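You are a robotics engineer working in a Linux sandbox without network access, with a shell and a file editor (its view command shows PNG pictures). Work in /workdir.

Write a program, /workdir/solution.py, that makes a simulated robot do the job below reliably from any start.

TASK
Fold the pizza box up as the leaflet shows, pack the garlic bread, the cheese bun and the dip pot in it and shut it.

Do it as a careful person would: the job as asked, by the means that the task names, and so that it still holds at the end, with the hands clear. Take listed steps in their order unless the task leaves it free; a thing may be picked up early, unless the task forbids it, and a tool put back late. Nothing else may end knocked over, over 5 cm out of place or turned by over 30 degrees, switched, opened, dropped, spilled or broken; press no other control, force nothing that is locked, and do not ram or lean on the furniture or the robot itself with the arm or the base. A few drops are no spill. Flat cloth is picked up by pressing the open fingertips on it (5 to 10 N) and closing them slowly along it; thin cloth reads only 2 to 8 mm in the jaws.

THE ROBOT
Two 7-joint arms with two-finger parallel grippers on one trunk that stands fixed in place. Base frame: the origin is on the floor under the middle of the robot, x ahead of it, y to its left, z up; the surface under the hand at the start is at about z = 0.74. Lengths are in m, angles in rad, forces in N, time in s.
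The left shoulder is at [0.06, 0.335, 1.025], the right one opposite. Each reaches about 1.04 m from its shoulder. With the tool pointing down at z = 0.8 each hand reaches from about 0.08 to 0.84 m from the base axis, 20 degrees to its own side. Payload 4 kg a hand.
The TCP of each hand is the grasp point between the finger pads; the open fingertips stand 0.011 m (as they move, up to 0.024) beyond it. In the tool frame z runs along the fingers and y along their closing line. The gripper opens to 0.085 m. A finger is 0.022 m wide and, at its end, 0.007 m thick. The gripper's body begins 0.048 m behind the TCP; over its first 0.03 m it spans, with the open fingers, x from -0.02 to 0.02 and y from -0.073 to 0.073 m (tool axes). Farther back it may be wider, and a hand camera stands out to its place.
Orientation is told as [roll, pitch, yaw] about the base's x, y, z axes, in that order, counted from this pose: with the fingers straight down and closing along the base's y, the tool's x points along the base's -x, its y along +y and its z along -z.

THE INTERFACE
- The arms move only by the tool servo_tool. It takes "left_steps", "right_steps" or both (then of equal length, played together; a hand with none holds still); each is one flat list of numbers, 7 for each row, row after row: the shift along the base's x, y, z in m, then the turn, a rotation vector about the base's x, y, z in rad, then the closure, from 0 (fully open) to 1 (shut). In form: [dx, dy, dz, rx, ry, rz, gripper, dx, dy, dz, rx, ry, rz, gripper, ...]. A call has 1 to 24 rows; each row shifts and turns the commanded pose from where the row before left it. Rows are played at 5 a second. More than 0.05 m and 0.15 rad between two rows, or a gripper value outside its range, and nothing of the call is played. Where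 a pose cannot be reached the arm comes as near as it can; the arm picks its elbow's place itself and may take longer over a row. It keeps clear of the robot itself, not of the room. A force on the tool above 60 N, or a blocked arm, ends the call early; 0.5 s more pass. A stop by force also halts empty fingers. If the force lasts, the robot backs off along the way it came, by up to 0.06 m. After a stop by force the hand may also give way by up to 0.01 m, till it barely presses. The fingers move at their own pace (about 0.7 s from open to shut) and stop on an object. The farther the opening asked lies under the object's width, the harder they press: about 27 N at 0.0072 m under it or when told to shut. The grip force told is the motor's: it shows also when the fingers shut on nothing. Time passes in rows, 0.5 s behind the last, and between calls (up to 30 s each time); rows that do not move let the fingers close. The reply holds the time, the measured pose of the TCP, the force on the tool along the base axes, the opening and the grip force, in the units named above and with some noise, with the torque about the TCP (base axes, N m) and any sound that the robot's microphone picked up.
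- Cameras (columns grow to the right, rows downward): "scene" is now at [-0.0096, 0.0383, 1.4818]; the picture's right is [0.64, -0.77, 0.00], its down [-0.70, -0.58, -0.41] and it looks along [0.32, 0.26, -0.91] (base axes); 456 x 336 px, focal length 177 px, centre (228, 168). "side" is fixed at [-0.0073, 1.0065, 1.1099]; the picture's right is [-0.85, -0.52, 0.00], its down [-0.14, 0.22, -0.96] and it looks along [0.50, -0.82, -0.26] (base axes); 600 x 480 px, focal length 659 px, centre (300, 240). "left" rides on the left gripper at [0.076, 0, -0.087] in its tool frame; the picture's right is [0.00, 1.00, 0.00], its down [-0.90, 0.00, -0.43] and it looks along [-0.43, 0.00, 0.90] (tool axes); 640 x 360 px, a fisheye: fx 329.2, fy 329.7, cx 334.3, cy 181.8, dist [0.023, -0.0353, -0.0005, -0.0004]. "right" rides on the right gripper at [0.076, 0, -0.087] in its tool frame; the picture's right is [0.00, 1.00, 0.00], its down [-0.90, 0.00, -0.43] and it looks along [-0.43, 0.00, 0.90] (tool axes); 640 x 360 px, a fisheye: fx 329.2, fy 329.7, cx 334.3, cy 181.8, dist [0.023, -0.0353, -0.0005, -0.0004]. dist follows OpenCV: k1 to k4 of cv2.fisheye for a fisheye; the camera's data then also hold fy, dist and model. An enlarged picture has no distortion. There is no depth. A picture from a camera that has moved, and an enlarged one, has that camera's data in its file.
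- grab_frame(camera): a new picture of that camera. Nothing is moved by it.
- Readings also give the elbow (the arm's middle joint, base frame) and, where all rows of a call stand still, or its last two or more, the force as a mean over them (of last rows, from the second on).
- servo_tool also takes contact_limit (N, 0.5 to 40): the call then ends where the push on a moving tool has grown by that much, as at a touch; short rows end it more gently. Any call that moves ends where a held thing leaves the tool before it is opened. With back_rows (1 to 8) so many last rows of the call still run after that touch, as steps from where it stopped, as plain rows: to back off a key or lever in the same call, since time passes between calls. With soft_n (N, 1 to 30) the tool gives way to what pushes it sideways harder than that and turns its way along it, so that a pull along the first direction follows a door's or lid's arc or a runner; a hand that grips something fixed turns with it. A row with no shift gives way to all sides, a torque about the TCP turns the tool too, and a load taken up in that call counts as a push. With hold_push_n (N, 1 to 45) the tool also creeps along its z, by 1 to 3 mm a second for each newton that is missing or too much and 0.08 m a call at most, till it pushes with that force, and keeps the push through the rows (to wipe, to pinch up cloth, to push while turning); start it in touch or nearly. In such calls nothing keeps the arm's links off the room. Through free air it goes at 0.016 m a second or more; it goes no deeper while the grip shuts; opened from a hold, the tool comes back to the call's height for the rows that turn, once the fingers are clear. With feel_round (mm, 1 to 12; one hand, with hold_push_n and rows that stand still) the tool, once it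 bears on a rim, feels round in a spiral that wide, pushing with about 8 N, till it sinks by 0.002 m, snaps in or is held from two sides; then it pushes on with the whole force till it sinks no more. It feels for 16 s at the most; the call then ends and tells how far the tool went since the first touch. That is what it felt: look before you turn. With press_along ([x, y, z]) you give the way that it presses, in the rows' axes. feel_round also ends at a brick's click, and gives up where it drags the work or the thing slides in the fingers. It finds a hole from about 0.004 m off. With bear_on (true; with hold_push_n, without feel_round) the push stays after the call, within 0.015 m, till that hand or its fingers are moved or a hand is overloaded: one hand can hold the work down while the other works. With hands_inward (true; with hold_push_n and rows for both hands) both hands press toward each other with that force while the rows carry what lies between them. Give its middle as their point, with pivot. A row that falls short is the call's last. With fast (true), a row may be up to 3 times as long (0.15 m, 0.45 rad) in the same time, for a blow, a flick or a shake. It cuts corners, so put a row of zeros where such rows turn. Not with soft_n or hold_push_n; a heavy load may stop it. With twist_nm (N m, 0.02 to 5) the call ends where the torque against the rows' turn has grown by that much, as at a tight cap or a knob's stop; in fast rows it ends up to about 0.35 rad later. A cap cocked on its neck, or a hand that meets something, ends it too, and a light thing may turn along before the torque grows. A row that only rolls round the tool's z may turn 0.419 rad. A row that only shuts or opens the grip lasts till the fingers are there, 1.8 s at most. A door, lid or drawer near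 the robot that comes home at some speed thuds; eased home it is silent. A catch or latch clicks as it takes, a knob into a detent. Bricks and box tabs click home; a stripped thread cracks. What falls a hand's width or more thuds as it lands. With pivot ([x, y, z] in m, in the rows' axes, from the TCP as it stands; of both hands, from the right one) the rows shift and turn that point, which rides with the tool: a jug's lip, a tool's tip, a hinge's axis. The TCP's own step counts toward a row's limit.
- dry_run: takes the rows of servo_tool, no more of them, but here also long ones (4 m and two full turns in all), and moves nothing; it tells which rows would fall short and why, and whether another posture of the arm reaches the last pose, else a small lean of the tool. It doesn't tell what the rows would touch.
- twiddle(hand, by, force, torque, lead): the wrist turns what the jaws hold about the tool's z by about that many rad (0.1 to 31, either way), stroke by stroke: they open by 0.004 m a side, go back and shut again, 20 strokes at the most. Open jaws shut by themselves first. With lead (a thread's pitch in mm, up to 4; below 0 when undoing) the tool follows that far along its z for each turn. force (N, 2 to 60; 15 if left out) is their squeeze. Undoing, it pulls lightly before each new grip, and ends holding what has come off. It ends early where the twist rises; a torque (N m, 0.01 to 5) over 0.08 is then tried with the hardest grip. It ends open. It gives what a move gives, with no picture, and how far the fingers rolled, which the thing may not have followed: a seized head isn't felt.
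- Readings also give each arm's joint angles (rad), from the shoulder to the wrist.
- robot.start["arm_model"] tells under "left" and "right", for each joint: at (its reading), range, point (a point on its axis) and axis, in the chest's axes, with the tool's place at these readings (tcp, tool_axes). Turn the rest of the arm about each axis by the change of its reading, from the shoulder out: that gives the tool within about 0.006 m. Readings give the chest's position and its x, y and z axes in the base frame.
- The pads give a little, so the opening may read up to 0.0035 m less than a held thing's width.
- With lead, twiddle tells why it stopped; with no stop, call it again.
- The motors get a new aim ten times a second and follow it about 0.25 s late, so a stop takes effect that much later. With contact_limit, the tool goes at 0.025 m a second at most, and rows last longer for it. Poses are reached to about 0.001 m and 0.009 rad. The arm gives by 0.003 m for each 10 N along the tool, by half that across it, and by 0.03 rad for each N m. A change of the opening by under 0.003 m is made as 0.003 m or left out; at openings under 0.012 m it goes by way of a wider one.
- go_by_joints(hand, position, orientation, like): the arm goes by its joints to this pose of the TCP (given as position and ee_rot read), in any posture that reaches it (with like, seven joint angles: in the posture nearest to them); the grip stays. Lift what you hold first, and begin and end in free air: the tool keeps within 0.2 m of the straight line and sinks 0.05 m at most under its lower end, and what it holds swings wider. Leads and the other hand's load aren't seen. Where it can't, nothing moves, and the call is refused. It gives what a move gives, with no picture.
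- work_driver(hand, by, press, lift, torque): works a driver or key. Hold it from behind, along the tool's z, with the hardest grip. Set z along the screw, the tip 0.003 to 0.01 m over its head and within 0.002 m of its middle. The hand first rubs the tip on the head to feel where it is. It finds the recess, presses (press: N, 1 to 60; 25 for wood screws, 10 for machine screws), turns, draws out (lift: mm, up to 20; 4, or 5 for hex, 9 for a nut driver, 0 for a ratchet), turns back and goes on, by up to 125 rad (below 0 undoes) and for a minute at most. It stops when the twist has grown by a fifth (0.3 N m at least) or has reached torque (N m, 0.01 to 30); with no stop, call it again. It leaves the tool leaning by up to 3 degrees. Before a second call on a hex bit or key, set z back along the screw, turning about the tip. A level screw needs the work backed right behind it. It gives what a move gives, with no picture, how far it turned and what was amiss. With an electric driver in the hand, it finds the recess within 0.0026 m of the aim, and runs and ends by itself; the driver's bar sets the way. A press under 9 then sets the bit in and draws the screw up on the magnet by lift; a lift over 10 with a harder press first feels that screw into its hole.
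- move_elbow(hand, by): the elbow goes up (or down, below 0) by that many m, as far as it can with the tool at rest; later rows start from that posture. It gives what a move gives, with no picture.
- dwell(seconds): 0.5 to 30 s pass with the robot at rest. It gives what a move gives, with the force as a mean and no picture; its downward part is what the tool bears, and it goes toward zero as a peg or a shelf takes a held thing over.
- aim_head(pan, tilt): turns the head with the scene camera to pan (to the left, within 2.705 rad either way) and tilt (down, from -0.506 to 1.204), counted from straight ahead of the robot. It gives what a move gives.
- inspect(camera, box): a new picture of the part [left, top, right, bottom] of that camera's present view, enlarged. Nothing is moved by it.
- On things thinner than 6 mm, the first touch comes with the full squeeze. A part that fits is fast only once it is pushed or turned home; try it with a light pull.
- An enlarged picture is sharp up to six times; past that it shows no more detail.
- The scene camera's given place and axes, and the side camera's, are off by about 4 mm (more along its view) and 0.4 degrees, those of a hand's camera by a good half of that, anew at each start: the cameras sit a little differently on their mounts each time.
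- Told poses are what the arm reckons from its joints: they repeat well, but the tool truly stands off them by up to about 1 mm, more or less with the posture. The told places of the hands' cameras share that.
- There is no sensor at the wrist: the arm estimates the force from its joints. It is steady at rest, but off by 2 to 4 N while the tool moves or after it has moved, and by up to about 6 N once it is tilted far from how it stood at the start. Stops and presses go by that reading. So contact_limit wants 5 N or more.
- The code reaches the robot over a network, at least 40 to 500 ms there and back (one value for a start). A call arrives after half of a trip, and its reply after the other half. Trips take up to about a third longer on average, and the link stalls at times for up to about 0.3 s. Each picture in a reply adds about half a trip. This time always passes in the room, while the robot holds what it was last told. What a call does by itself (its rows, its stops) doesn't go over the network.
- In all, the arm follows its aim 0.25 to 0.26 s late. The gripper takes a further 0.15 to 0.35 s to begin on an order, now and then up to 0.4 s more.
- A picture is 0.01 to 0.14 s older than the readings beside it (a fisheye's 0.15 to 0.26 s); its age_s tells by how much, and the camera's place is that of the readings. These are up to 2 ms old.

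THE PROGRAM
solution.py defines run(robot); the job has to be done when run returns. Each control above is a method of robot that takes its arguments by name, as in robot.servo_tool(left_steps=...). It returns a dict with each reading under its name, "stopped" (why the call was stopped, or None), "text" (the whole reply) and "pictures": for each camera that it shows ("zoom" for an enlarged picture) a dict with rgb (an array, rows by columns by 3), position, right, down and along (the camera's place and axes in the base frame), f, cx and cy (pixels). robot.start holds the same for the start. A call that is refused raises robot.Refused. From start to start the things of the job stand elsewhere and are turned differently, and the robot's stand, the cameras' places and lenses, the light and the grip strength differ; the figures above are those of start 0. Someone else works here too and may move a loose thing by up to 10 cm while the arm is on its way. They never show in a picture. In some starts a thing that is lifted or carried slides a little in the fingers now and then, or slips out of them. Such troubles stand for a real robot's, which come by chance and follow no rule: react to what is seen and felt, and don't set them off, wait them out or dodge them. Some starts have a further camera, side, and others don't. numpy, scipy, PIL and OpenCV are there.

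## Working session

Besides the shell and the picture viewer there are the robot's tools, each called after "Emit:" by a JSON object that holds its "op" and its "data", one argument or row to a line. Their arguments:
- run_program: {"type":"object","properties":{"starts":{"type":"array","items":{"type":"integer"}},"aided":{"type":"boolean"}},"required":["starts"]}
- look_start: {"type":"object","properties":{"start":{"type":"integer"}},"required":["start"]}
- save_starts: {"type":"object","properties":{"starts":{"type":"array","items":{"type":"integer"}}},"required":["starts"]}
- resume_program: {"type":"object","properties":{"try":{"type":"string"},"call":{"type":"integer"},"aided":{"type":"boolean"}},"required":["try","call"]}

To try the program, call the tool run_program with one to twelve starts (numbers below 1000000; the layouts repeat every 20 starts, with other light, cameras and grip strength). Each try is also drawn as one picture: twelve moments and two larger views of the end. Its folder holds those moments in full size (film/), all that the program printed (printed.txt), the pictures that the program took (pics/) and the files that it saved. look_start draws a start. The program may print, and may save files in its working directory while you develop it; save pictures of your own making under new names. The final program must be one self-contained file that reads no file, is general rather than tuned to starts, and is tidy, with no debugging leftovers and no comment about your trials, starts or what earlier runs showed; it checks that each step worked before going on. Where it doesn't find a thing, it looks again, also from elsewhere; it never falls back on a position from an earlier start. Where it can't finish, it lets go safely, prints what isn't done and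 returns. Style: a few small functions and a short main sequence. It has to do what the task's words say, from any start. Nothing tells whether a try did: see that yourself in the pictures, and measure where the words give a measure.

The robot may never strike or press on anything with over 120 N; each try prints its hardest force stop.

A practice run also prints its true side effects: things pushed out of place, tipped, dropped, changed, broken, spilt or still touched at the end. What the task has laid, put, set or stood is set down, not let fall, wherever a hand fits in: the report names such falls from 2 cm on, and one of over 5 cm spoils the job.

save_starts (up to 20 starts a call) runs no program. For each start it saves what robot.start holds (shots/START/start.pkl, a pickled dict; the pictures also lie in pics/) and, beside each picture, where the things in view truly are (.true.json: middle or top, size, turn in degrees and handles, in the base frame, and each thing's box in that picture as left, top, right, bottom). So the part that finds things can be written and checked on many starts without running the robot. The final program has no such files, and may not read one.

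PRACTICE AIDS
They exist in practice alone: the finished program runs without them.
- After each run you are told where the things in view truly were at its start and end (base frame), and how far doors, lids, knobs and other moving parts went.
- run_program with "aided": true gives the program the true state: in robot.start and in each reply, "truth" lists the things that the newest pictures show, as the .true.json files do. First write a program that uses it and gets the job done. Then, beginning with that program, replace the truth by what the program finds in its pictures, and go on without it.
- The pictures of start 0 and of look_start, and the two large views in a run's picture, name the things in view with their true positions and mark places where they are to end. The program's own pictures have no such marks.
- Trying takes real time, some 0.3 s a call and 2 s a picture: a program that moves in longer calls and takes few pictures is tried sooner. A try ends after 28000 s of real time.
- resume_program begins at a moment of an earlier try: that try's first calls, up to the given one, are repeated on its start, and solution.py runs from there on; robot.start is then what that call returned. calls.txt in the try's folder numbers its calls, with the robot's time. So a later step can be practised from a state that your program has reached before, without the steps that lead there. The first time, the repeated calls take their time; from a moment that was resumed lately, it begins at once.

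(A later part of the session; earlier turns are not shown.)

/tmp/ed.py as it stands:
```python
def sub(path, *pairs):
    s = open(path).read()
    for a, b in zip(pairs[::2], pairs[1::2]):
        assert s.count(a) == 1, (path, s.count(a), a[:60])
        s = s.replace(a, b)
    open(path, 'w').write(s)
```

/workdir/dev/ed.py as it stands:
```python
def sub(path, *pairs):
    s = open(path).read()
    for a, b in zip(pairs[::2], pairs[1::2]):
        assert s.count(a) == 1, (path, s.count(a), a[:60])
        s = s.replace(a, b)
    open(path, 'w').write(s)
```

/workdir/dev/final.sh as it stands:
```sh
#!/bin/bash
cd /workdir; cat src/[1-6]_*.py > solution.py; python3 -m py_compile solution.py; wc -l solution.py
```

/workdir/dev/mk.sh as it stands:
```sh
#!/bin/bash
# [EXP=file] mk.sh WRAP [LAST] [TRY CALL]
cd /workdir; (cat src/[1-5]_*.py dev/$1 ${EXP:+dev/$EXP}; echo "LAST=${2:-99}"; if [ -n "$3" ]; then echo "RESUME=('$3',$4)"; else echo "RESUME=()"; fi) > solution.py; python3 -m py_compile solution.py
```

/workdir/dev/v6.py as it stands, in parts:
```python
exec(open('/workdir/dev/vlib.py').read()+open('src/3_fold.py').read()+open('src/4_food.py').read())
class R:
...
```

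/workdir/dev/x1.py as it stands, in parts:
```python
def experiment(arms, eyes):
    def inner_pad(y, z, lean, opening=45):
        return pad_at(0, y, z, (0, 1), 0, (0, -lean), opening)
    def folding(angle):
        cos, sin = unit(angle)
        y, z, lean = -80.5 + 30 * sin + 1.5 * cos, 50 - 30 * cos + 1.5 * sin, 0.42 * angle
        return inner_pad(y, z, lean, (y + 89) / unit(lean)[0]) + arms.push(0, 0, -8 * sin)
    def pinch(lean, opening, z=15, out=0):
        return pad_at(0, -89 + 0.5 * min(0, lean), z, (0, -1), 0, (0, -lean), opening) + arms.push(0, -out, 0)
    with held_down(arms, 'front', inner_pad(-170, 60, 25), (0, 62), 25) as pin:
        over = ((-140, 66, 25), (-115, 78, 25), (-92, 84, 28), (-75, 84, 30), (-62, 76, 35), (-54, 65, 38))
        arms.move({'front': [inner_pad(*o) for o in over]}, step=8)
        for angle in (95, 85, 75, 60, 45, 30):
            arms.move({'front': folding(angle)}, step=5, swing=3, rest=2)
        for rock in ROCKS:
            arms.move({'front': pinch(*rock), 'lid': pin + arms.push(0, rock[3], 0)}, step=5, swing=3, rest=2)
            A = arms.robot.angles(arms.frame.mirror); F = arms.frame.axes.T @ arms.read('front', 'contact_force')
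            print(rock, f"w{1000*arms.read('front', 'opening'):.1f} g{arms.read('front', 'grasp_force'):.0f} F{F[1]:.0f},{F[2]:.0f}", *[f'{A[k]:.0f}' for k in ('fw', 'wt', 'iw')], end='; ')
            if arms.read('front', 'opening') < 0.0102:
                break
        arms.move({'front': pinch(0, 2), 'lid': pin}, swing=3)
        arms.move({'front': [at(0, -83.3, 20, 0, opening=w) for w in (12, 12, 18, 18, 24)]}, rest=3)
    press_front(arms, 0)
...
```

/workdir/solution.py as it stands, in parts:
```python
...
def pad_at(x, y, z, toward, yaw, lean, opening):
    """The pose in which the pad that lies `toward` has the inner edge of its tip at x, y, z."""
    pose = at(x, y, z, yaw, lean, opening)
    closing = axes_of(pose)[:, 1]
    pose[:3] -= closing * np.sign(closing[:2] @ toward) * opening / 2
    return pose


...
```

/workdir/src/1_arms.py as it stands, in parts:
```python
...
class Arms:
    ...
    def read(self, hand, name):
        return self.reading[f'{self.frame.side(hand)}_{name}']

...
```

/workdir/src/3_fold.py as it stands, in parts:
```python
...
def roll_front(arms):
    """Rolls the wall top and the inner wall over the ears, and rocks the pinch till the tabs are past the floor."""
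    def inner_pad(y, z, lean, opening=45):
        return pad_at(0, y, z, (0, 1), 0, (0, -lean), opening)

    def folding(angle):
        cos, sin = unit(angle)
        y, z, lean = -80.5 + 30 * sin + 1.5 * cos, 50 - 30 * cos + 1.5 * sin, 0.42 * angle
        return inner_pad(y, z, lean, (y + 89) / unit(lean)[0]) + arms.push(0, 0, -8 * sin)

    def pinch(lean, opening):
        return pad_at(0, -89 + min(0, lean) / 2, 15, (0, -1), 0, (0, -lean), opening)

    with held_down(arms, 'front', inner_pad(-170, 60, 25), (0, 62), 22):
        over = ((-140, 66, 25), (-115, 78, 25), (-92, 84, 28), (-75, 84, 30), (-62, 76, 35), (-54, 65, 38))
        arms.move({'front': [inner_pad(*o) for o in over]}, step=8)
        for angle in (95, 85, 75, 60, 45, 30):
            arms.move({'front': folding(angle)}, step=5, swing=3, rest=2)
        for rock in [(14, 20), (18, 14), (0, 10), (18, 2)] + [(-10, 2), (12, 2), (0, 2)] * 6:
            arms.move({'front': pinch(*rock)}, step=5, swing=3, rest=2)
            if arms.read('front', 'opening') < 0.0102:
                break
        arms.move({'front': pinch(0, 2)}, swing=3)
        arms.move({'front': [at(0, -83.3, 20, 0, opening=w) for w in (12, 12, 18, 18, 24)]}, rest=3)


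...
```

```bash
cd /workdir && sed -n "/^231 /,/^251 /p" runs/090_start24/log.txt | awk -F'|' '{print $3}' | sed 's/ q\[.*//; s/.*F/F/; s/  */ /g' | tr '\n' ';'; for n in 109 102 16; do echo; echo $n; sed -n "/^226 /,/^238 /p" runs/090_start$n/log.txt | awk -F'|' '{print $2}' | sed 's/ q\[.*//; s/.*F/F/; s/  */ /g' | tr '\n' ';'; done
```

```text
F[1. 2. 6.4] w33.5/32.5 g2.4;F[1.9 1.9 4.4] w27.3/25.4 g3.3;F[-0.3 4.1 2.7] w21.1/20.0 g2.3;F[1.1 6.2 3.6] w20.5/14.0 g12.1;F[-3.1 4.1 13.8] w19.5/10.0 g15.0;F[ 1.9 10.5 5.4] w20.5/2.0 g16.3;F[-5.2 9.9 14.4] w22.9/2.0 g19.2;F[-1.4 10.6 9.5] w19.2/2.0 g15.0;F[-1.4 4.1 14.8] w19.2/2.0 g19.7;F[-2.4 9.4 13.9] w22.3/2.0 g19.5;F[ 0.3 6. 11.2] w16.7/2.0 g18.0;F[ 0.6 4.5 11.6] w16.7/2.0 g17.3;F[-1.2 9.1 16.2] w19.5/2.0 g19.6;F[-0.8 8.1 9.4] w14.3/2.0 g18.5;F[0.1 3.6 8.4] w13.3/2.0 g16.4;F[-0.9 5.8 6.5] w13.3/2.0 g16.0;F[1.9 8.5 1.5] w14.9/2.0 g19.9;F[2.8 2.1 3.4] w9.6/2.0 g14.1;F[2.9 1.9 3.4] w9.6/2.0 g13.5;F[1.2 1.4 1. ] w24.5/24.0 g0.0;F[ 1.1 0. -0.3] w24.5/24.0 g0.0;
109
F[ 1.3 0.2 -0.3] w21.2/20.0 g8.0;F[-0.6 -0.1 2.5] w21.6/20.0 g2.8;F[-1.3 -2.7 1. ] w20.7/14.0 g11.6;F[-3.1 -0.6 11.3] w19.6/10.0 g19.1;F[-0.7 -8.7 6.8] w17.9/2.0 g16.1;F[-3.5 -7.2 13.8] w20.5/2.0 g19.1;F[-3.4 -5. 14.6] w14.5/2.0 g20.7;F[-3.4 -1.8 12.5] w13.6/2.0 g20.3;F[-1.4 -5.7 9.1] w16.8/2.0 g20.5;F[-0.6 -5.2 9.1] w14.5/2.0 g20.0;F[-0.5 -2.5 6.9] w9.7/2.0 g16.0;F[-0.2 -2.7 7.7] w9.7/2.0 g16.0;F[-0.1 -0.4 -0.2] w24.4/24.0 g0.0;
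102
F[-0.8 0.2 2.5] w25.2/25.4 g2.8;F[-1.2 1.4 5.4] w21.1/20.0 g5.2;F[-2.3 -3.2 5. ] w19.9/14.0 g26.8;F[-6.1 0.7 13. ] w19.2/10.0 g31.2;F[-3.7 -6.3 15.8] w16.3/2.0 g43.8;F[-5.1 -2.4 17.3] w12.7/2.0 g30.7;F[-2.4 -4.7 14.8] w13.7/2.0 g43.8;F[-4. 1.3 12.9] w9.6/2.0 g34.1;F[-3.3 1. 12. ] w9.6/2.0 g34.3;F[-0.1 0.7 0.3] w24.0/24.0 g0.0;F[-1.4 0.7 -0.1] w24.0/24.0 g0.1;F[-1.3 0.8 -0.1] w24.0/-1.0 g0.1;F[-1.3 0.7 0. ] w24.0/24.0 g0.0;
16
F[-0.4 1. 0.7] w26.4/25.4 g3.4;F[-0.3 1.4 4.2] w26.4/25.4 g2.7;F[-2.7 0. 2.8] w20.8/20.0 g28.7;F[ 0.7 -6.5 -1. ] w20.4/14.0 g31.5;F[-2.4 -0.2 14.8] w19.6/10.0 g28.5;F[ -2. -10.7 12.1] w17.6/2.0 g31.6;F[-3.9 -6.6 17.6] w18.0/2.0 g31.8;F[-0.5 -7.2 17.2] w14.0/2.0 g31.5;F[-1.2 -0.2 15.2] w9.6/2.0 g25.8;F[-1.1 -0.2 14.7] w9.6/2.0 g25.8;F[-0.1 -0.5 -0.1] w24.0/24.0 g0.1;F[-1.4 0.3 -0.7] w24.0/24.0 g0.1;F[-1. 0.2 -0.2] w24.0/-1.0 g0.0;
```

```bash
cd /workdir && python3 - <<'E'
s=open('dev/x1.py').read()
s=s.replace("(0, 62), 25) as pin:","(0, 62), 22) as pin:")
s=s[:s.index('ROCKS = ')]+"ROCKS = [(14, 20, 15, 0), (18, 14, 15, 0), (0, 10, 20, 0), (18, 2, 15, 0)] + [(-10, 2, 20, 0), (15, 2, 17, 0), (0, 2, 20, 0)] * 6\n"
open('dev/x1.py','w').write(s)
E
EXP=x1.py dev/mk.sh wrap1.py 99 090_start24 222
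```

```text
(no output)
```

Emit:
{"op": "resume_program", "data": {
  "try": "090_start24",
  "call": 222,
  "aided": true
}}

```text
start 24: the program ran to its end; ended at 521 s after 33 calls; force stops 0; side effects: none; picture: runs/091_start24/film.png
truly, at the start (base frame, m): pizza box middle [0.573, 0.148, 0.741], turned 28.0 degrees; garlic bread middle [0.373, 0.185, 0.751], turned -73.0 degrees; pizza box inside top [0.572, 0.15, 0.743], turned 28.0 degrees; cheese bun middle [0.467, -0.105, 0.753], turned 22.0 degrees; dip pot middle [0.411, -0.246, 0.753], turned -47.0 degrees; pizza box back wall middle [0.521, 0.246, 0.741], turned to -0.0 degrees (shut 90.0, open 0.0); pizza box lid middle [0.472, 0.34, 0.741], turned to 0.0 degrees (shut 90.0, open 0.0); pizza box left back ear middle [0.428, 0.197, 0.741], turned to 0.0 degrees (shut 90.0, open 0.0); pizza box left lid wing middle [0.386, 0.298, 0.741], turned to 0.0 degrees (shut 90.0, open 0.0); pizza box right back ear middle [0.615, 0.295, 0.741], turned to 0.0 degrees (shut 90.0, open 0.0); pizza box right lid wing middle [0.555, 0.387, 0.741], turned to 0.0 degrees (shut 90.0, open 0.0); pizza box left side middle [0.479, 0.099, 0.741], turned to 0.0 degrees (shut 90.0, open 0.0); pizza box lid flap middle [0.425, 0.429, 0.741], turned to 0.0 degrees (shut 90.0, open 0.0); pizza box right side middle [0.666, 0.198, 0.741], turned to 0.0 degrees (shut 90.0, open 0.0); pizza box left front ear middle [0.532, 0.0, 0.741], turned to -0.0 degrees (shut 90.0, open 0.0); pizza box inner wall middle [0.65, 0.002, 0.741], turned to 0.0 degrees (shut 90.0, open 0.0)
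truly, at the end (base frame, m): pizza box middle [0.498, -0.084, 0.742], turned 1.0 degrees; garlic bread middle [0.571, -0.385, 0.751], turned 0.0 degrees; pizza box inside top [0.498, -0.082, 0.743], turned 1.0 degrees; cheese bun middle [0.455, -0.385, 0.753], turned 22.0 degrees; dip pot middle [0.379, -0.385, 0.753], turned -47.0 degrees; pizza box lid flap middle [0.495, 0.233, 0.742], turned to 0.1 degrees (shut 90.0, open 0.0); pizza box wall top middle [0.499, -0.167, 0.79], turned to 89.3 degrees (shut 90.0, open 0.0); pizza box front wall middle [0.499, -0.171, 0.766], turned to 89.4 degrees (shut 90.0, open 0.0); pizza box inner wall middle [0.499, -0.164, 0.766], turned to 89.9 degrees (shut 90.0, open 0.0); pizza box left front ear middle [0.446, -0.168, 0.766], turned to 89.6 degrees (shut 90.0, open 0.0); pizza box right front ear middle [0.552, -0.167, 0.766], turned to 89.6 degrees (shut 90.0, open 0.0); pizza box lid middle [0.496, 0.132, 0.741], turned to 0.0 degrees (shut 90.0, open 0.0); pizza box right lid wing middle [0.592, 0.137, 0.742], turned to 0.0 degrees (shut 90.0, open 0.0); pizza box left lid wing middle [0.4, 0.135, 0.742], turned to 0.1 degrees (shut 90.0, open 0.0); pizza box left side middle [0.416, -0.085, 0.766], turned to 89.2 degrees (shut 90.0, open 0.0); pizza box right side middle [0.58, -0.083, 0.766], turned to 89.2 degrees (shut 90.0, open 0.0)
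truly, parts that move: pizza box back wall turns from 90 (shut) to 0 (open) degrees: -0 at the start, -0.1 to 0.6 on the way, -0 at the end; pizza box lid turns from 90 (shut) to 0 (open) degrees: 0 at the start, -0.2 to 0.1 on the way, 0 at the end; pizza box left back ear turns from 90 (shut) to 0 (open) degrees: 0 at the start, -29.8 to 0 on the way, -12.9 at the end; pizza box left lid wing turns from 90 (shut) to 0 (open) degrees: 0 at the start, 0 to 0.1 on the way, 0.1 at the end; pizza box right back ear turns from 90 (shut) to 0 (open) degrees: 0 at the start, -56 to 0 on the way, -24.9 at the end; pizza box right lid wing turns from 90 (shut) to 0 (open) degrees: 0 at the start, 0 to 0 on the way, 0 at the end; pizza box left side turns from 90 (shut) to 0 (open) degrees: 0 at the start, 0 to 147.2 on the way, 89.2 at the end; pizza box lid flap turns from 90 (shut) to 0 (open) degrees: 0 at the start, 0 to 0.1 on the way, 0.1 at the end
(14, 20, 15, 0) w21.7 g3 F4,4 90 98 58; (18, 14, 15, 0) w20.5 g12 F5,3 89 97 62; (0, 10, 20, 0) w19.2 g20 F7,3 89 97 62; (18, 2, 15, 0) w19.5 g20 F12,8 89 95 64; (-10, 2, 20, 0) w22.0 g20 F11,7 89 95 65; (15, 2, 17, 0) w16.7 g18 F7,12 89 84 80; (0, 2, 20, 0) w16.4 g17 F5,8 89 84 81; (-10, 2, 20, 0) w18.9 g20 F8,10 90 80 86; (15, 2, 17, 0) w15.2 g20 F9,11 89 76 93; (0, 2, 20, 0) w14.3 g19 F3,7 89 76 93; (-10, 2, 20, 0) w17.0 g20 F7,8 90 72 97; (15, 2, 17, 0) w15.5 g20 F10,14 90 78 101; !244 heard: click, click; (0, 2, 20, 0) w9.6 g14 F2,1 90 83 98;
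```

```bash
cd /workdir && python3 - <<'E'
exec(open('dev/ed.py').read())
sub('src/3_fold.py', "return pad_at(0, -89 + min(0, lean) / 2, 15, (0, -1), 0, (0, -lean), opening)", "return pad_at(0, -89 + min(0, lean) / 2, 19 - max(0, lean) / 5, (0, -1), 0, (0, -lean), opening)")
sub('src/3_fold.py', "[(-10, 2), (12, 2), (0, 2)] * 6", "[(-10, 2), (15, 2), (0, 2)] * 8")
E
dev/final.sh && cp solution.py dev/final_v2.py && (python3 -m pyflakes solution.py 2>&1 | head) ; diff dev/final_v1.py solution.py
```

```text
1101 solution.py
python3.13: No module named pyflakes
14c14
< from scipy.ndimage import distance_transform_edt
---
> from scipy.ndimage import distance_transform_edt, label
248c248
<          'bread': (0.33, 0.8), 'bun': (0.62, 0.72), 'dip': (-0.25, 0.55)}
---
>          'bread': (0.33, 0.8), 'bun': (0.62, 0.72), 'dip': (-0.13, 0.48)}
313a314,320
> def hull(mask):
>     filled = np.zeros(mask.shape, np.uint8)
>     if mask.any():
>         cv2.fillConvexPoly(filled, cv2.convexHull(cv2.findNonZero(np.uint8(mask))), 1)
>     return filled > 0
> 
> 
491,492c498
<         table = cv2.fillConvexPoly(np.zeros(bare.shape, np.uint8), cv2.convexHull(cv2.findNonZero(np.uint8(bare))), 1)
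<         self.table = view.grid[(distance_transform_edt(table) * view.size > 55) & (ahead < leaflet - 40)]
---
>         self.table = view.grid[(distance_transform_edt(hull(bare)) * view.size > 55) & (ahead < leaflet - 40)]
506,508c512,517
<         """Where a food shows in the hand's own picture."""
<         mask = colour_mask(self.take(self.arms.frame.side(hand)).layers, name)
<         return opened(~opened(~opened(mask, 3), 19), 19)
---
>         """Where the far end of the food between the fingers shows in the hand's own picture; its near end gleams."""
>         picture = self.take(self.arms.frame.side(hand))
>         mask = opened(~opened(~opened(colour_mask(picture.layers, name), 3), 19), 19)
>         blobs = label(mask)[0]
>         mask &= np.isin(blobs, blobs[:, round(picture.data['cx'])])
>         return hull(mask & (mask.any(1).cumsum() <= 90)[:, None])
691c700
<         return pad_at(0, -89, 15, (0, -1), 0, (0, -lean), opening)
---
>         return pad_at(0, -89 + min(0, lean) / 2, 19 - max(0, lean) / 5, (0, -1), 0, (0, -lean), opening)
698c707
<         for rock in [(14, 20), (18, 14), (10, 12), (16, 10), (5, 8)] + [(14, 2), (0, 2)] * 10:
---
>         for rock in [(14, 20), (18, 14), (0, 10), (18, 2)] + [(-10, 2), (15, 2), (0, 2)] * 8:
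```

Emit:
{"op": "run_program", "data": {
  "starts": [313,314,315,316,317,318,319,320,321,325]
}}

```text
start 313: the program ran to its end; ended at 896 s after 446 calls; force stops 0; side effects: none; picture: runs/092_start313/film.png
truly, at the start (base frame, m): pizza box middle [0.601, -0.115, 0.741], turned 164.0 degrees; garlic bread middle [0.468, 0.137, 0.751], turned -71.0 degrees; pizza box inside top [0.6, -0.117, 0.743], turned 164.0 degrees; cheese bun middle [0.426, 0.003, 0.753], turned 141.0 degrees; dip pot middle [0.4, -0.163, 0.753], turned -101.0 degrees; pizza box right lid wing middle [0.449, -0.301, 0.741], turned to 0.0 degrees (shut 90.0, open 0.0); pizza box right back ear middle [0.469, -0.193, 0.741], turned to 0.0 degrees (shut 90.0, open 0.0); pizza box lid middle [0.542, -0.324, 0.741], turned to 0.0 degrees (shut 90.0, open 0.0); pizza box back wall middle [0.571, -0.222, 0.741], turned to -0.0 degrees (shut 90.0, open 0.0); pizza box right front ear middle [0.529, 0.021, 0.741], turned to -0.0 degrees (shut 90.0, open 0.0); pizza box lid flap middle [0.515, -0.421, 0.741], turned to 0.0 degrees (shut 90.0, open 0.0); pizza box right side middle [0.499, -0.087, 0.741], turned to 0.0 degrees (shut 90.0, open 0.0); pizza box left lid wing middle [0.634, -0.352, 0.741], turned to 0.0 degrees (shut 90.0, open 0.0); pizza box inner wall middle [0.645, 0.044, 0.741], turned to 0.0 degrees (shut 90.0, open 0.0); pizza box left back ear middle [0.673, -0.25, 0.741], turned to 0.0 degrees (shut 90.0, open 0.0); pizza box wall top middle [0.638, 0.018, 0.741], turned to -0.0 degrees (shut 90.0, open 0.0)
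truly, at the end (base frame, m): pizza box middle [0.493, 0.095, 0.741], turned 180.0 degrees; garlic bread middle [0.496, 0.047, 0.754], turned -179.0 degrees; pizza box inside top [0.493, 0.093, 0.743], turned 180.0 degrees; cheese bun middle [0.458, 0.12, 0.756], turned 142.0 degrees; dip pot middle [0.529, 0.121, 0.756], turned -101.0 degrees; pizza box wall top middle [0.493, 0.178, 0.79], turned to 89.6 degrees (shut 90.0, open 0.0); pizza box front wall middle [0.493, 0.182, 0.766], turned to 89.4 degrees (shut 90.0, open 0.0); pizza box inner wall middle [0.493, 0.174, 0.766], turned to 89.6 degrees (shut 90.0, open 0.0); pizza box lid flap middle [0.493, 0.17, 0.769], turned to 86.6 degrees (shut 90.0, open 0.0); pizza box right front ear middle [0.441, 0.178, 0.766], turned to 89.6 degrees (shut 90.0, open 0.0); pizza box left front ear middle [0.546, 0.178, 0.766], turned to 89.6 degrees (shut 90.0, open 0.0); pizza box lid middle [0.493, 0.088, 0.789], turned to 93.0 degrees (shut 90.0, open 0.0); pizza box right lid wing middle [0.417, 0.091, 0.77], turned to 95.1 degrees (shut 90.0, open 0.0); pizza box right side middle [0.411, 0.095, 0.766], turned to 89.3 degrees (shut 90.0, open 0.0); pizza box left lid wing middle [0.568, 0.09, 0.77], turned to 96.2 degrees (shut 90.0, open 0.0); pizza box left side middle [0.574, 0.094, 0.766], turned to 89.6 degrees (shut 90.0, open 0.0)
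truly, parts that move: pizza box right lid wing turns from 90 (shut) to 0 (open) degrees: 0 at the start, 0 to 163.3 on the way, 95.1 at the end; pizza box right back ear turns from 90 (shut) to 0 (open) degrees: 0 at the start, -42.8 to 156.9 on the way, 89.4 at the end; pizza box lid turns from 90 (shut) to 0 (open) degrees: 0 at the start, -0.8 to 93 on the way, 93 at the end; pizza box back wall turns from 90 (shut) to 0 (open) degrees: -0 at the start, -0.1 to 90.6 on the way, 87.4 at the end; pizza box right front ear turns from 90 (shut) to 0 (open) degrees: -0 at the start, -42.9 to 153.7 on the way, 89.6 at the end; pizza box lid flap turns from 90 (shut) to 0 (open) degrees: 0 at the start, 0 to 119.2 on the way, 86.6 at the end; pizza box right side turns from 90 (shut) to 0 (open) degrees: 0 at the start, 0 to 150.4 on the way, 89.3 at the end; pizza box left lid wing turns from 90 (shut) to 0 (open) degrees: 0 at the start, 0 to 164.8 on the way, 96.2 at the end
The box is folded, packed and shut.

start 314: the program ran to its end; ended at 1089 s after 453 calls; force stops 0; side effects: none; picture: runs/092_start314/film.png
truly, at the start (base frame, m): pizza box middle [0.512, -0.015, 0.741], turned 160.0 degrees; garlic bread middle [0.337, 0.134, 0.751], turned -73.0 degrees; pizza box inside top [0.511, -0.017, 0.743], turned 160.0 degrees; cheese bun middle [0.286, -0.088, 0.753], turned -69.0 degrees; dip pot middle [0.28, -0.311, 0.753], turned 108.0 degrees; pizza box left lid wing middle [0.526, -0.254, 0.741], turned to 0.0 degrees (shut 90.0, open 0.0); pizza box lid flap middle [0.403, -0.313, 0.741], turned to 0.0 degrees (shut 90.0, open 0.0); pizza box lid middle [0.438, -0.218, 0.741], turned to 0.0 degrees (shut 90.0,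 open 0.0); pizza box right front ear middle [0.452, 0.127, 0.741], turned to -0.0 degrees (shut 90.0, open 0.0); pizza box left back ear middle [0.573, -0.155, 0.741], turned to 0.0 degrees (shut 90.0, open 0.0); pizza box right side middle [0.413, 0.021, 0.741], turned to 0.0 degrees (shut 90.0, open 0.0); pizza box front wall middle [0.55, 0.089, 0.741], turned to -0.0 degrees (shut 90.0, open 0.0); pizza box wall top middle [0.559, 0.115, 0.741], turned to -0.0 degrees (shut 90.0, open 0.0); pizza box inner wall middle [0.569, 0.14, 0.741], turned to 0.0 degrees (shut 90.0, open 0.0); pizza box back wall middle [0.474, -0.119, 0.741], turned to -0.0 degrees (shut 90.0, open 0.0); pizza box right lid wing middle [0.347, -0.188, 0.741], turned to 0.0 degrees (shut 90.0, open 0.0)
truly, at the end (base frame, m): pizza box middle [0.451, 0.089, 0.741], turned 179.0 degrees; garlic bread middle [0.45, 0.039, 0.754], turned 179.0 degrees; pizza box inside top [0.451, 0.087, 0.743], turned 179.0 degrees; cheese bun middle [0.415, 0.113, 0.756], turned -69.0 degrees; dip pot middle [0.485, 0.111, 0.756], turned 108.0 degrees; pizza box wall top middle [0.452, 0.172, 0.79], turned to 90.0 degrees (shut 90.0, open 0.0); pizza box front wall middle [0.452, 0.176, 0.766], turned to 89.4 degrees (shut 90.0, open 0.0); pizza box inner wall middle [0.452, 0.168, 0.766], turned to 89.2 degrees (shut 90.0, open 0.0); pizza box lid flap middle [0.452, 0.164, 0.769], turned to 86.8 degrees (shut 90.0, open 0.0); pizza box left front ear middle [0.504, 0.171, 0.766], turned to 89.6 degrees (shut 90.0, open 0.0); pizza box right front ear middle [0.4, 0.173, 0.766], turned to 89.6 degrees (shut 90.0, open 0.0); pizza box lid middle [0.451, 0.082, 0.789], turned to 92.8 degrees (shut 90.0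, open 0.0); pizza box left lid wing middle [0.525, 0.083, 0.771], turned to 97.0 degrees (shut 90.0, open 0.0); pizza box left side middle [0.532, 0.087, 0.766], turned to 89.9 degrees (shut 90.0, open 0.0); pizza box right lid wing middle [0.376, 0.086, 0.771], turned to 95.4 degrees (shut 90.0, open 0.0); pizza box right side middle [0.369, 0.09, 0.766], turned to 89.3 degrees (shut 90.0, open 0.0)
truly, parts that move: pizza box left lid wing turns from 90 (shut) to 0 (open) degrees: 0 at the start, 0 to 165.7 on the way, 97 at the end; pizza box lid flap turns from 90 (shut) to 0 (open) degrees: 0 at the start, 0 to 117.2 on the way, 86.8 at the end; pizza box lid turns from 90 (shut) to 0 (open) degrees: 0 at the start, -0.6 to 92.8 on the way, 92.8 at the end; pizza box right front ear turns from 90 (shut) to 0 (open) degrees: -0 at the start, -40.6 to 155.3 on the way, 89.6 at the end; pizza box left back ear turns from 90 (shut) to 0 (open) degrees: 0 at the start, -62.7 to 157.9 on the way, 89.4 at the end; pizza box right side turns from 90 (shut) to 0 (open) degrees: 0 at the start, 0 to 149.8 on the way, 89.3 at the end; pizza box front wall turns from 90 (shut) to 0 (open) degrees: -0 at the start, -0 to 90.6 on the way, 89.4 at the end; pizza box wall top turns from 90 (shut) to 0 (open) degrees: -0 at the start, -0 to 98 on the way, 90 at the end
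The box is folded, packed and shut.

start 315: the program ran to its end; ended at 883 s after 439 calls; force stops 0; side effects: none; picture: runs/092_start315/film.png
truly, at the start (base frame, m): pizza box middle [0.549, 0.014, 0.741], turned 163.0 degrees; garlic bread middle [0.351, 0.239, 0.751], turned -91.0 degrees; pizza box inside top [0.549, 0.013, 0.743], turned 163.0 degrees; cheese bun middle [0.346, 0.071, 0.753], turned -39.0 degrees; dip pot middle [0.339, -0.163, 0.753], turned 104.0 degrees; pizza box right lid wing middle [0.394, -0.168, 0.741], turned to 0.0 degrees (shut 90.0, open 0.0); pizza box lid middle [0.487, -0.193, 0.741], turned to 0.0 degrees (shut 90.0, open 0.0); pizza box right back ear middle [0.416, -0.061, 0.741], turned to 0.0 degrees (shut 90.0, open 0.0); pizza box back wall middle [0.517, -0.092, 0.741], turned to -0.0 degrees (shut 90.0, open 0.0); pizza box lid flap middle [0.458, -0.289, 0.741], turned to 0.0 degrees (shut 90.0, open 0.0); pizza box right front ear middle [0.481, 0.152, 0.741], turned to -0.0 degrees (shut 90.0, open 0.0); pizza box left lid wing middle [0.577, -0.223, 0.741], turned to 0.0 degrees (shut 90.0, open 0.0); pizza box inner wall middle [0.597, 0.172, 0.741], turned to 0.0 degrees (shut 90.0, open 0.0); pizza box wall top middle [0.589, 0.147, 0.741], turned to -0.0 degrees (shut 90.0, open 0.0); pizza box left back ear middle [0.618, -0.122, 0.741], turned to 0.0 degrees (shut 90.0, open 0.0); pizza box front wall middle [0.581, 0.12, 0.741], turned to -0.0 degrees (shut 90.0, open 0.0)
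truly, at the end (base frame, m): pizza box middle [0.46, 0.093, 0.741], turned 178.0 degrees; garlic bread middle [0.463, 0.044, 0.754], turned 178.0 degrees; pizza box inside top [0.46, 0.091, 0.743], turned 178.0 degrees; cheese bun middle [0.428, 0.12, 0.756], turned -38.0 degrees; dip pot middle [0.5, 0.116, 0.756], turned 105.0 degrees; pizza box wall top middle [0.463, 0.176, 0.789], turned to 90.6 degrees (shut 90.0, open 0.0); pizza box front wall middle [0.463, 0.18, 0.766], turned to 89.4 degrees (shut 90.0, open 0.0); pizza box inner wall middle [0.463, 0.172, 0.766], turned to 88.5 degrees (shut 90.0, open 0.0); pizza box lid flap middle [0.463, 0.168, 0.77], turned to 87.0 degrees (shut 90.0, open 0.0); pizza box right front ear middle [0.411, 0.178, 0.766], turned to 89.6 degrees (shut 90.0, open 0.0); pizza box left front ear middle [0.515, 0.174, 0.766], turned to 89.6 degrees (shut 90.0, open 0.0); pizza box lid middle [0.459, 0.086, 0.789], turned to 92.6 degrees (shut 90.0, open 0.0); pizza box left lid wing middle [0.535, 0.086, 0.771], turned to 95.0 degrees (shut 90.0, open 0.0); pizza box right lid wing middle [0.384, 0.092, 0.771], turned to 93.8 degrees (shut 90.0, open 0.0); pizza box right side middle [0.378, 0.096, 0.766], turned to 89.3 degrees (shut 90.0, open 0.0); pizza box left side middle [0.541, 0.09, 0.766], turned to 89.9 degrees (shut 90.0, open 0.0)
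truly, parts that move: pizza box right lid wing turns from 90 (shut) to 0 (open) degrees: 0 at the start, 0 to 160.9 on the way, 93.8 at the end; pizza box lid turns from 90 (shut) to 0 (open) degrees: 0 at the start, -0.9 to 92.6 on the way, 92.6 at the end; pizza box right back ear turns from 90 (shut) to 0 (open) degrees: 0 at the start, -38.6 to 157.8 on the way, 89.4 at the end; pizza box back wall turns from 90 (shut) to 0 (open) degrees: -0 at the start, -0.1 to 90.7 on the way, 87.4 at the end; pizza box lid flap turns from 90 (shut) to 0 (open) degrees: 0 at the start, 0 to 118.7 on the way, 87 at the end; pizza box right front ear turns from 90 (shut) to 0 (open) degrees: -0 at the start, -38.7 to 153 on the way, 89.6 at the end; pizza box left lid wing turns from 90 (shut) to 0 (open) degrees: 0 at the start, 0 to 163 on the way, 95 at the end; pizza box inner wall turns from 90 (shut) to 0 (open) degrees: 0 at the start, 0 to 109.4 on the way, 88.5 at the end
The box is folded, packed and shut.

start 316: the program ran to its end; ended at 939 s after 453 calls; force stops 0; side effects: none; picture: runs/092_start316/film.png
truly, at the start (base frame, m): pizza box middle [0.423, -0.126, 0.741], turned 165.0 degrees; garlic bread middle [0.322, 0.117, 0.751], turned 102.0 degrees; pizza box inside top [0.422, -0.128, 0.743], turned 165.0 degrees; cheese bun middle [0.239, -0.111, 0.753], turned -23.0 degrees; dip pot middle [0.212, -0.236, 0.753], turned 104.0 degrees; pizza box right front ear middle [0.35, 0.01, 0.741], turned to -0.0 degrees (shut 90.0, open 0.0); pizza box wall top middle [0.459, 0.007, 0.741], turned to -0.0 degrees (shut 90.0, open 0.0); pizza box front wall middle [0.452, -0.019, 0.741], turned to -0.0 degrees (shut 90.0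, open 0.0); pizza box inner wall middle [0.466, 0.033, 0.741], turned to 0.0 degrees (shut 90.0, open 0.0); pizza box right side middle [0.321, -0.099, 0.741], turned to 0.0 degrees (shut 90.0, open 0.0); pizza box left lid wing middle [0.458, -0.363, 0.741], turned to 0.0 degrees (shut 90.0, open 0.0); pizza box left front ear middle [0.554, -0.045, 0.741], turned to -0.0 degrees (shut 90.0, open 0.0); pizza box left back ear middle [0.496, -0.26, 0.741], turned to 0.0 degrees (shut 90.0, open 0.0); pizza box left side middle [0.525, -0.154, 0.741], turned to 0.0 degrees (shut 90.0, open 0.0); pizza box right back ear middle [0.292, -0.205, 0.741], turned to 0.0 degrees (shut 90.0, open 0.0); pizza box lid middle [0.367, -0.335, 0.741], turned to 0.0 degrees (shut 90.0, open 0.0)
truly, at the end (base frame, m): pizza box middle [0.4, 0.087, 0.741], turned 178.0 degrees; garlic bread middle [0.4, 0.038, 0.754], turned -2.0 degrees; pizza box inside top [0.4, 0.085, 0.743], turned 178.0 degrees; cheese bun middle [0.365, 0.113, 0.756], turned -13.0 degrees; dip pot middle [0.435, 0.11, 0.756], turned 103.0 degrees; pizza box wall top middle [0.403, 0.17, 0.789], turned to 92.3 degrees (shut 90.0, open 0.0); pizza box front wall middle [0.403, 0.174, 0.766], turned to 89.4 degrees (shut 90.0, open 0.0); pizza box inner wall middle [0.403, 0.167, 0.766], turned to 86.9 degrees (shut 90.0, open 0.0); pizza box lid flap middle [0.403, 0.162, 0.769], turned to 86.8 degrees (shut 90.0, open 0.0); pizza box left front ear middle [0.455, 0.168, 0.765], turned to 89.6 degrees (shut 90.0, open 0.0); pizza box right front ear middle [0.351, 0.172, 0.766], turned to 89.6 degrees (shut 90.0, open 0.0); pizza box lid middle [0.4, 0.08, 0.789], turned to 92.8 degrees (shut 90.0, open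 0.0); pizza box left lid wing middle [0.475, 0.08, 0.771], turned to 95.7 degrees (shut 90.0, open 0.0); pizza box left side middle [0.482, 0.084, 0.766], turned to 90.8 degrees (shut 90.0, open 0.0); pizza box right lid wing middle [0.325, 0.086, 0.771], turned to 95.3 degrees (shut 90.0, open 0.0); pizza box right side middle [0.319, 0.09, 0.766], turned to 89.9 degrees (shut 90.0, open 0.0)
truly, parts that move: pizza box right front ear turns from 90 (shut) to 0 (open) degrees: -0 at the start, -56.5 to 154.8 on the way, 89.6 at the end; pizza box wall top turns from 90 (shut) to 0 (open) degrees: -0 at the start, -0 to 98.4 on the way, 92.3 at the end; pizza box front wall turns from 90 (shut) to 0 (open) degrees: -0 at the start, -0 to 90.6 on the way, 89.4 at the end; pizza box inner wall turns from 90 (shut) to 0 (open) degrees: 0 at the start, 0 to 103.2 on the way, 86.9 at the end; pizza box right side turns from 90 (shut) to 0 (open) degrees: 0 at the start, 0 to 154.1 on the way, 89.9 at the end; pizza box left lid wing turns from 90 (shut) to 0 (open) degrees: 0 at the start, 0 to 164.2 on the way, 95.7 at the end; pizza box left front ear turns from 90 (shut) to 0 (open) degrees: -0 at the start, -68.7 to 156.9 on the way, 89.6 at the end; pizza box left back ear turns from 90 (shut) to 0 (open) degrees: 0 at the start, -68.7 to 160.5 on the way, 89.5 at the end
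the food slipped from the fingers; looking again
The box is folded, packed and shut.

start 317: the program ran to its end; ended at 1072 s after 446 calls; force stops 0; side effects: none; picture: runs/092_start317/film.png
truly, at the start (base frame, m): pizza box middle [0.588, 0.139, 0.741], turned 164.0 degrees; garlic bread middle [0.425, 0.228, 0.751], turned -102.0 degrees; pizza box inside top [0.587, 0.138, 0.743], turned 164.0 degrees; cheese bun middle [0.377, 0.106, 0.753], turned -54.0 degrees; dip pot middle [0.334, -0.056, 0.753], turned -36.0 degrees; pizza box right lid wing middle [0.435, -0.045, 0.741], turned to 0.0 degrees (shut 90.0, open 0.0); pizza box lid middle [0.527, -0.068, 0.741], turned to 0.0 degrees (shut 90.0, open 0.0); pizza box right back ear middle [0.456, 0.063, 0.741], turned to 0.0 degrees (shut 90.0, open 0.0); pizza box back wall middle [0.557, 0.033, 0.741], turned to -0.0 degrees (shut 90.0, open 0.0); pizza box lid flap middle [0.499, -0.165, 0.741], turned to 0.0 degrees (shut 90.0, open 0.0); pizza box left lid wing middle [0.618, -0.098, 0.741], turned to 0.0 degrees (shut 90.0, open 0.0); pizza box right front ear middle [0.518, 0.277, 0.741], turned to -0.0 degrees (shut 90.0, open 0.0); pizza box left back ear middle [0.658, 0.004, 0.741], turned to 0.0 degrees (shut 90.0, open 0.0); pizza box right side middle [0.486, 0.169, 0.741], turned to 0.0 degrees (shut 90.0, open 0.0); pizza box inner wall middle [0.634, 0.298, 0.741], turned to 0.0 degrees (shut 90.0, open 0.0); pizza box wall top middle [0.627, 0.272, 0.741], turned to -0.0 degrees (shut 90.0, open 0.0)
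truly, at the end (base frame, m): pizza box middle [0.49, 0.088, 0.741], turned -180.0 degrees; garlic bread middle [0.497, 0.04, 0.754], turned -179.0 degrees; pizza box inside top [0.49, 0.087, 0.743], turned -180.0 degrees; cheese bun middle [0.458, 0.113, 0.756], turned -55.0 degrees; dip pot middle [0.528, 0.114, 0.756], turned -34.0 degrees; pizza box wall top middle [0.49, 0.172, 0.79], turned to 90.0 degrees (shut 90.0, open 0.0); pizza box front wall middle [0.49, 0.175, 0.766], turned to 89.4 degrees (shut 90.0, open 0.0); pizza box inner wall middle [0.49, 0.168, 0.766], turned to 89.2 degrees (shut 90.0, open 0.0); pizza box lid flap middle [0.49, 0.164, 0.77], turned to 87.0 degrees (shut 90.0, open 0.0); pizza box right front ear middle [0.438, 0.172, 0.766], turned to 89.6 degrees (shut 90.0, open 0.0); pizza box left front ear middle [0.543, 0.172, 0.766], turned to 89.6 degrees (shut 90.0, open 0.0); pizza box lid middle [0.49, 0.081, 0.789], turned to 92.6 degrees (shut 90.0, open 0.0); pizza box right lid wing middle [0.415, 0.084, 0.771], turned to 95.3 degrees (shut 90.0, open 0.0); pizza box right side middle [0.409, 0.088, 0.766], turned to 89.2 degrees (shut 90.0, open 0.0); pizza box left lid wing middle [0.565, 0.085, 0.771], turned to 97.1 degrees (shut 90.0, open 0.0); pizza box left side middle [0.572, 0.089, 0.766], turned to 89.7 degrees (shut 90.0, open 0.0)
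truly, parts that move: pizza box right lid wing turns from 90 (shut) to 0 (open) degrees: 0 at the start, 0 to 162.7 on the way, 95.3 at the end; pizza box lid turns from 90 (shut) to 0 (open) degrees: 0 at the start, -0.9 to 92.6 on the way, 92.6 at the end; pizza box right back ear turns from 90 (shut) to 0 (open) degrees: 0 at the start, -37.6 to 159.8 on the way, 89.4 at the end; pizza box back wall turns from 90 (shut) to 0 (open) degrees: -0 at the start, -0.1 to 90.7 on the way, 87.4 at the end; pizza box lid flap turns from 90 (shut) to 0 (open) degrees: 0 at the start, 0 to 118.3 on the way, 87 at the end; pizza box left lid wing turns from 90 (shut) to 0 (open) degrees: 0 at the start, 0 to 166.2 on the way, 97.1 at the end; pizza box right front ear turns from 90 (shut) to 0 (open) degrees: -0 at the start, -37.6 to 155 on the way, 89.6 at the end; pizza box left back ear turns from 90 (shut) to 0 (open) degrees: 0 at the start, -58.3 to 157.8 on the way, 89.4 at the end
The box is folded, packed and shut.

start 318: the program ran to its end; ended at 930 s after 457 calls; force stops 0; side effects: none; picture: runs/092_start318/film.png
truly, at the start (base frame, m): pizza box middle [0.553, -0.122, 0.741], turned -179.0 degrees; garlic bread middle [0.412, 0.064, 0.751], turned -112.0 degrees; pizza box inside top [0.553, -0.123, 0.743], turned -179.0 degrees; cheese bun middle [0.383, -0.305, 0.753], turned -94.0 degrees; dip pot middle [0.376, -0.221, 0.753], turned 103.0 degrees; pizza box right front ear middle [0.447, -0.01, 0.741], turned to -0.0 degrees (shut 90.0, open 0.0); pizza box inner wall middle [0.552, 0.043, 0.741], turned to 0.0 degrees (shut 90.0, open 0.0); pizza box wall top middle [0.552, 0.016, 0.741], turned to -0.0 degrees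 (shut 90.0, open 0.0); pizza box front wall middle [0.552, -0.011, 0.741], turned to -0.0 degrees (shut 90.0, open 0.0); pizza box right side middle [0.448, -0.123, 0.741], turned to 0.0 degrees (shut 90.0, open 0.0); pizza box lid flap middle [0.556, -0.439, 0.741], turned to 0.0 degrees (shut 90.0, open 0.0); pizza box left front ear middle [0.658, -0.008, 0.741], turned to -0.0 degrees (shut 90.0, open 0.0); pizza box lid middle [0.555, -0.338, 0.741], turned to 0.0 degrees (shut 90.0, open 0.0); pizza box right lid wing middle [0.46, -0.342, 0.741], turned to 0.0 degrees (shut 90.0, open 0.0); pizza box left side middle [0.659, -0.121, 0.741], turned to 0.0 degrees (shut 90.0, open 0.0); pizza box left lid wing middle [0.651, -0.34, 0.741], turned to 0.0 degrees (shut 90.0, open 0.0)
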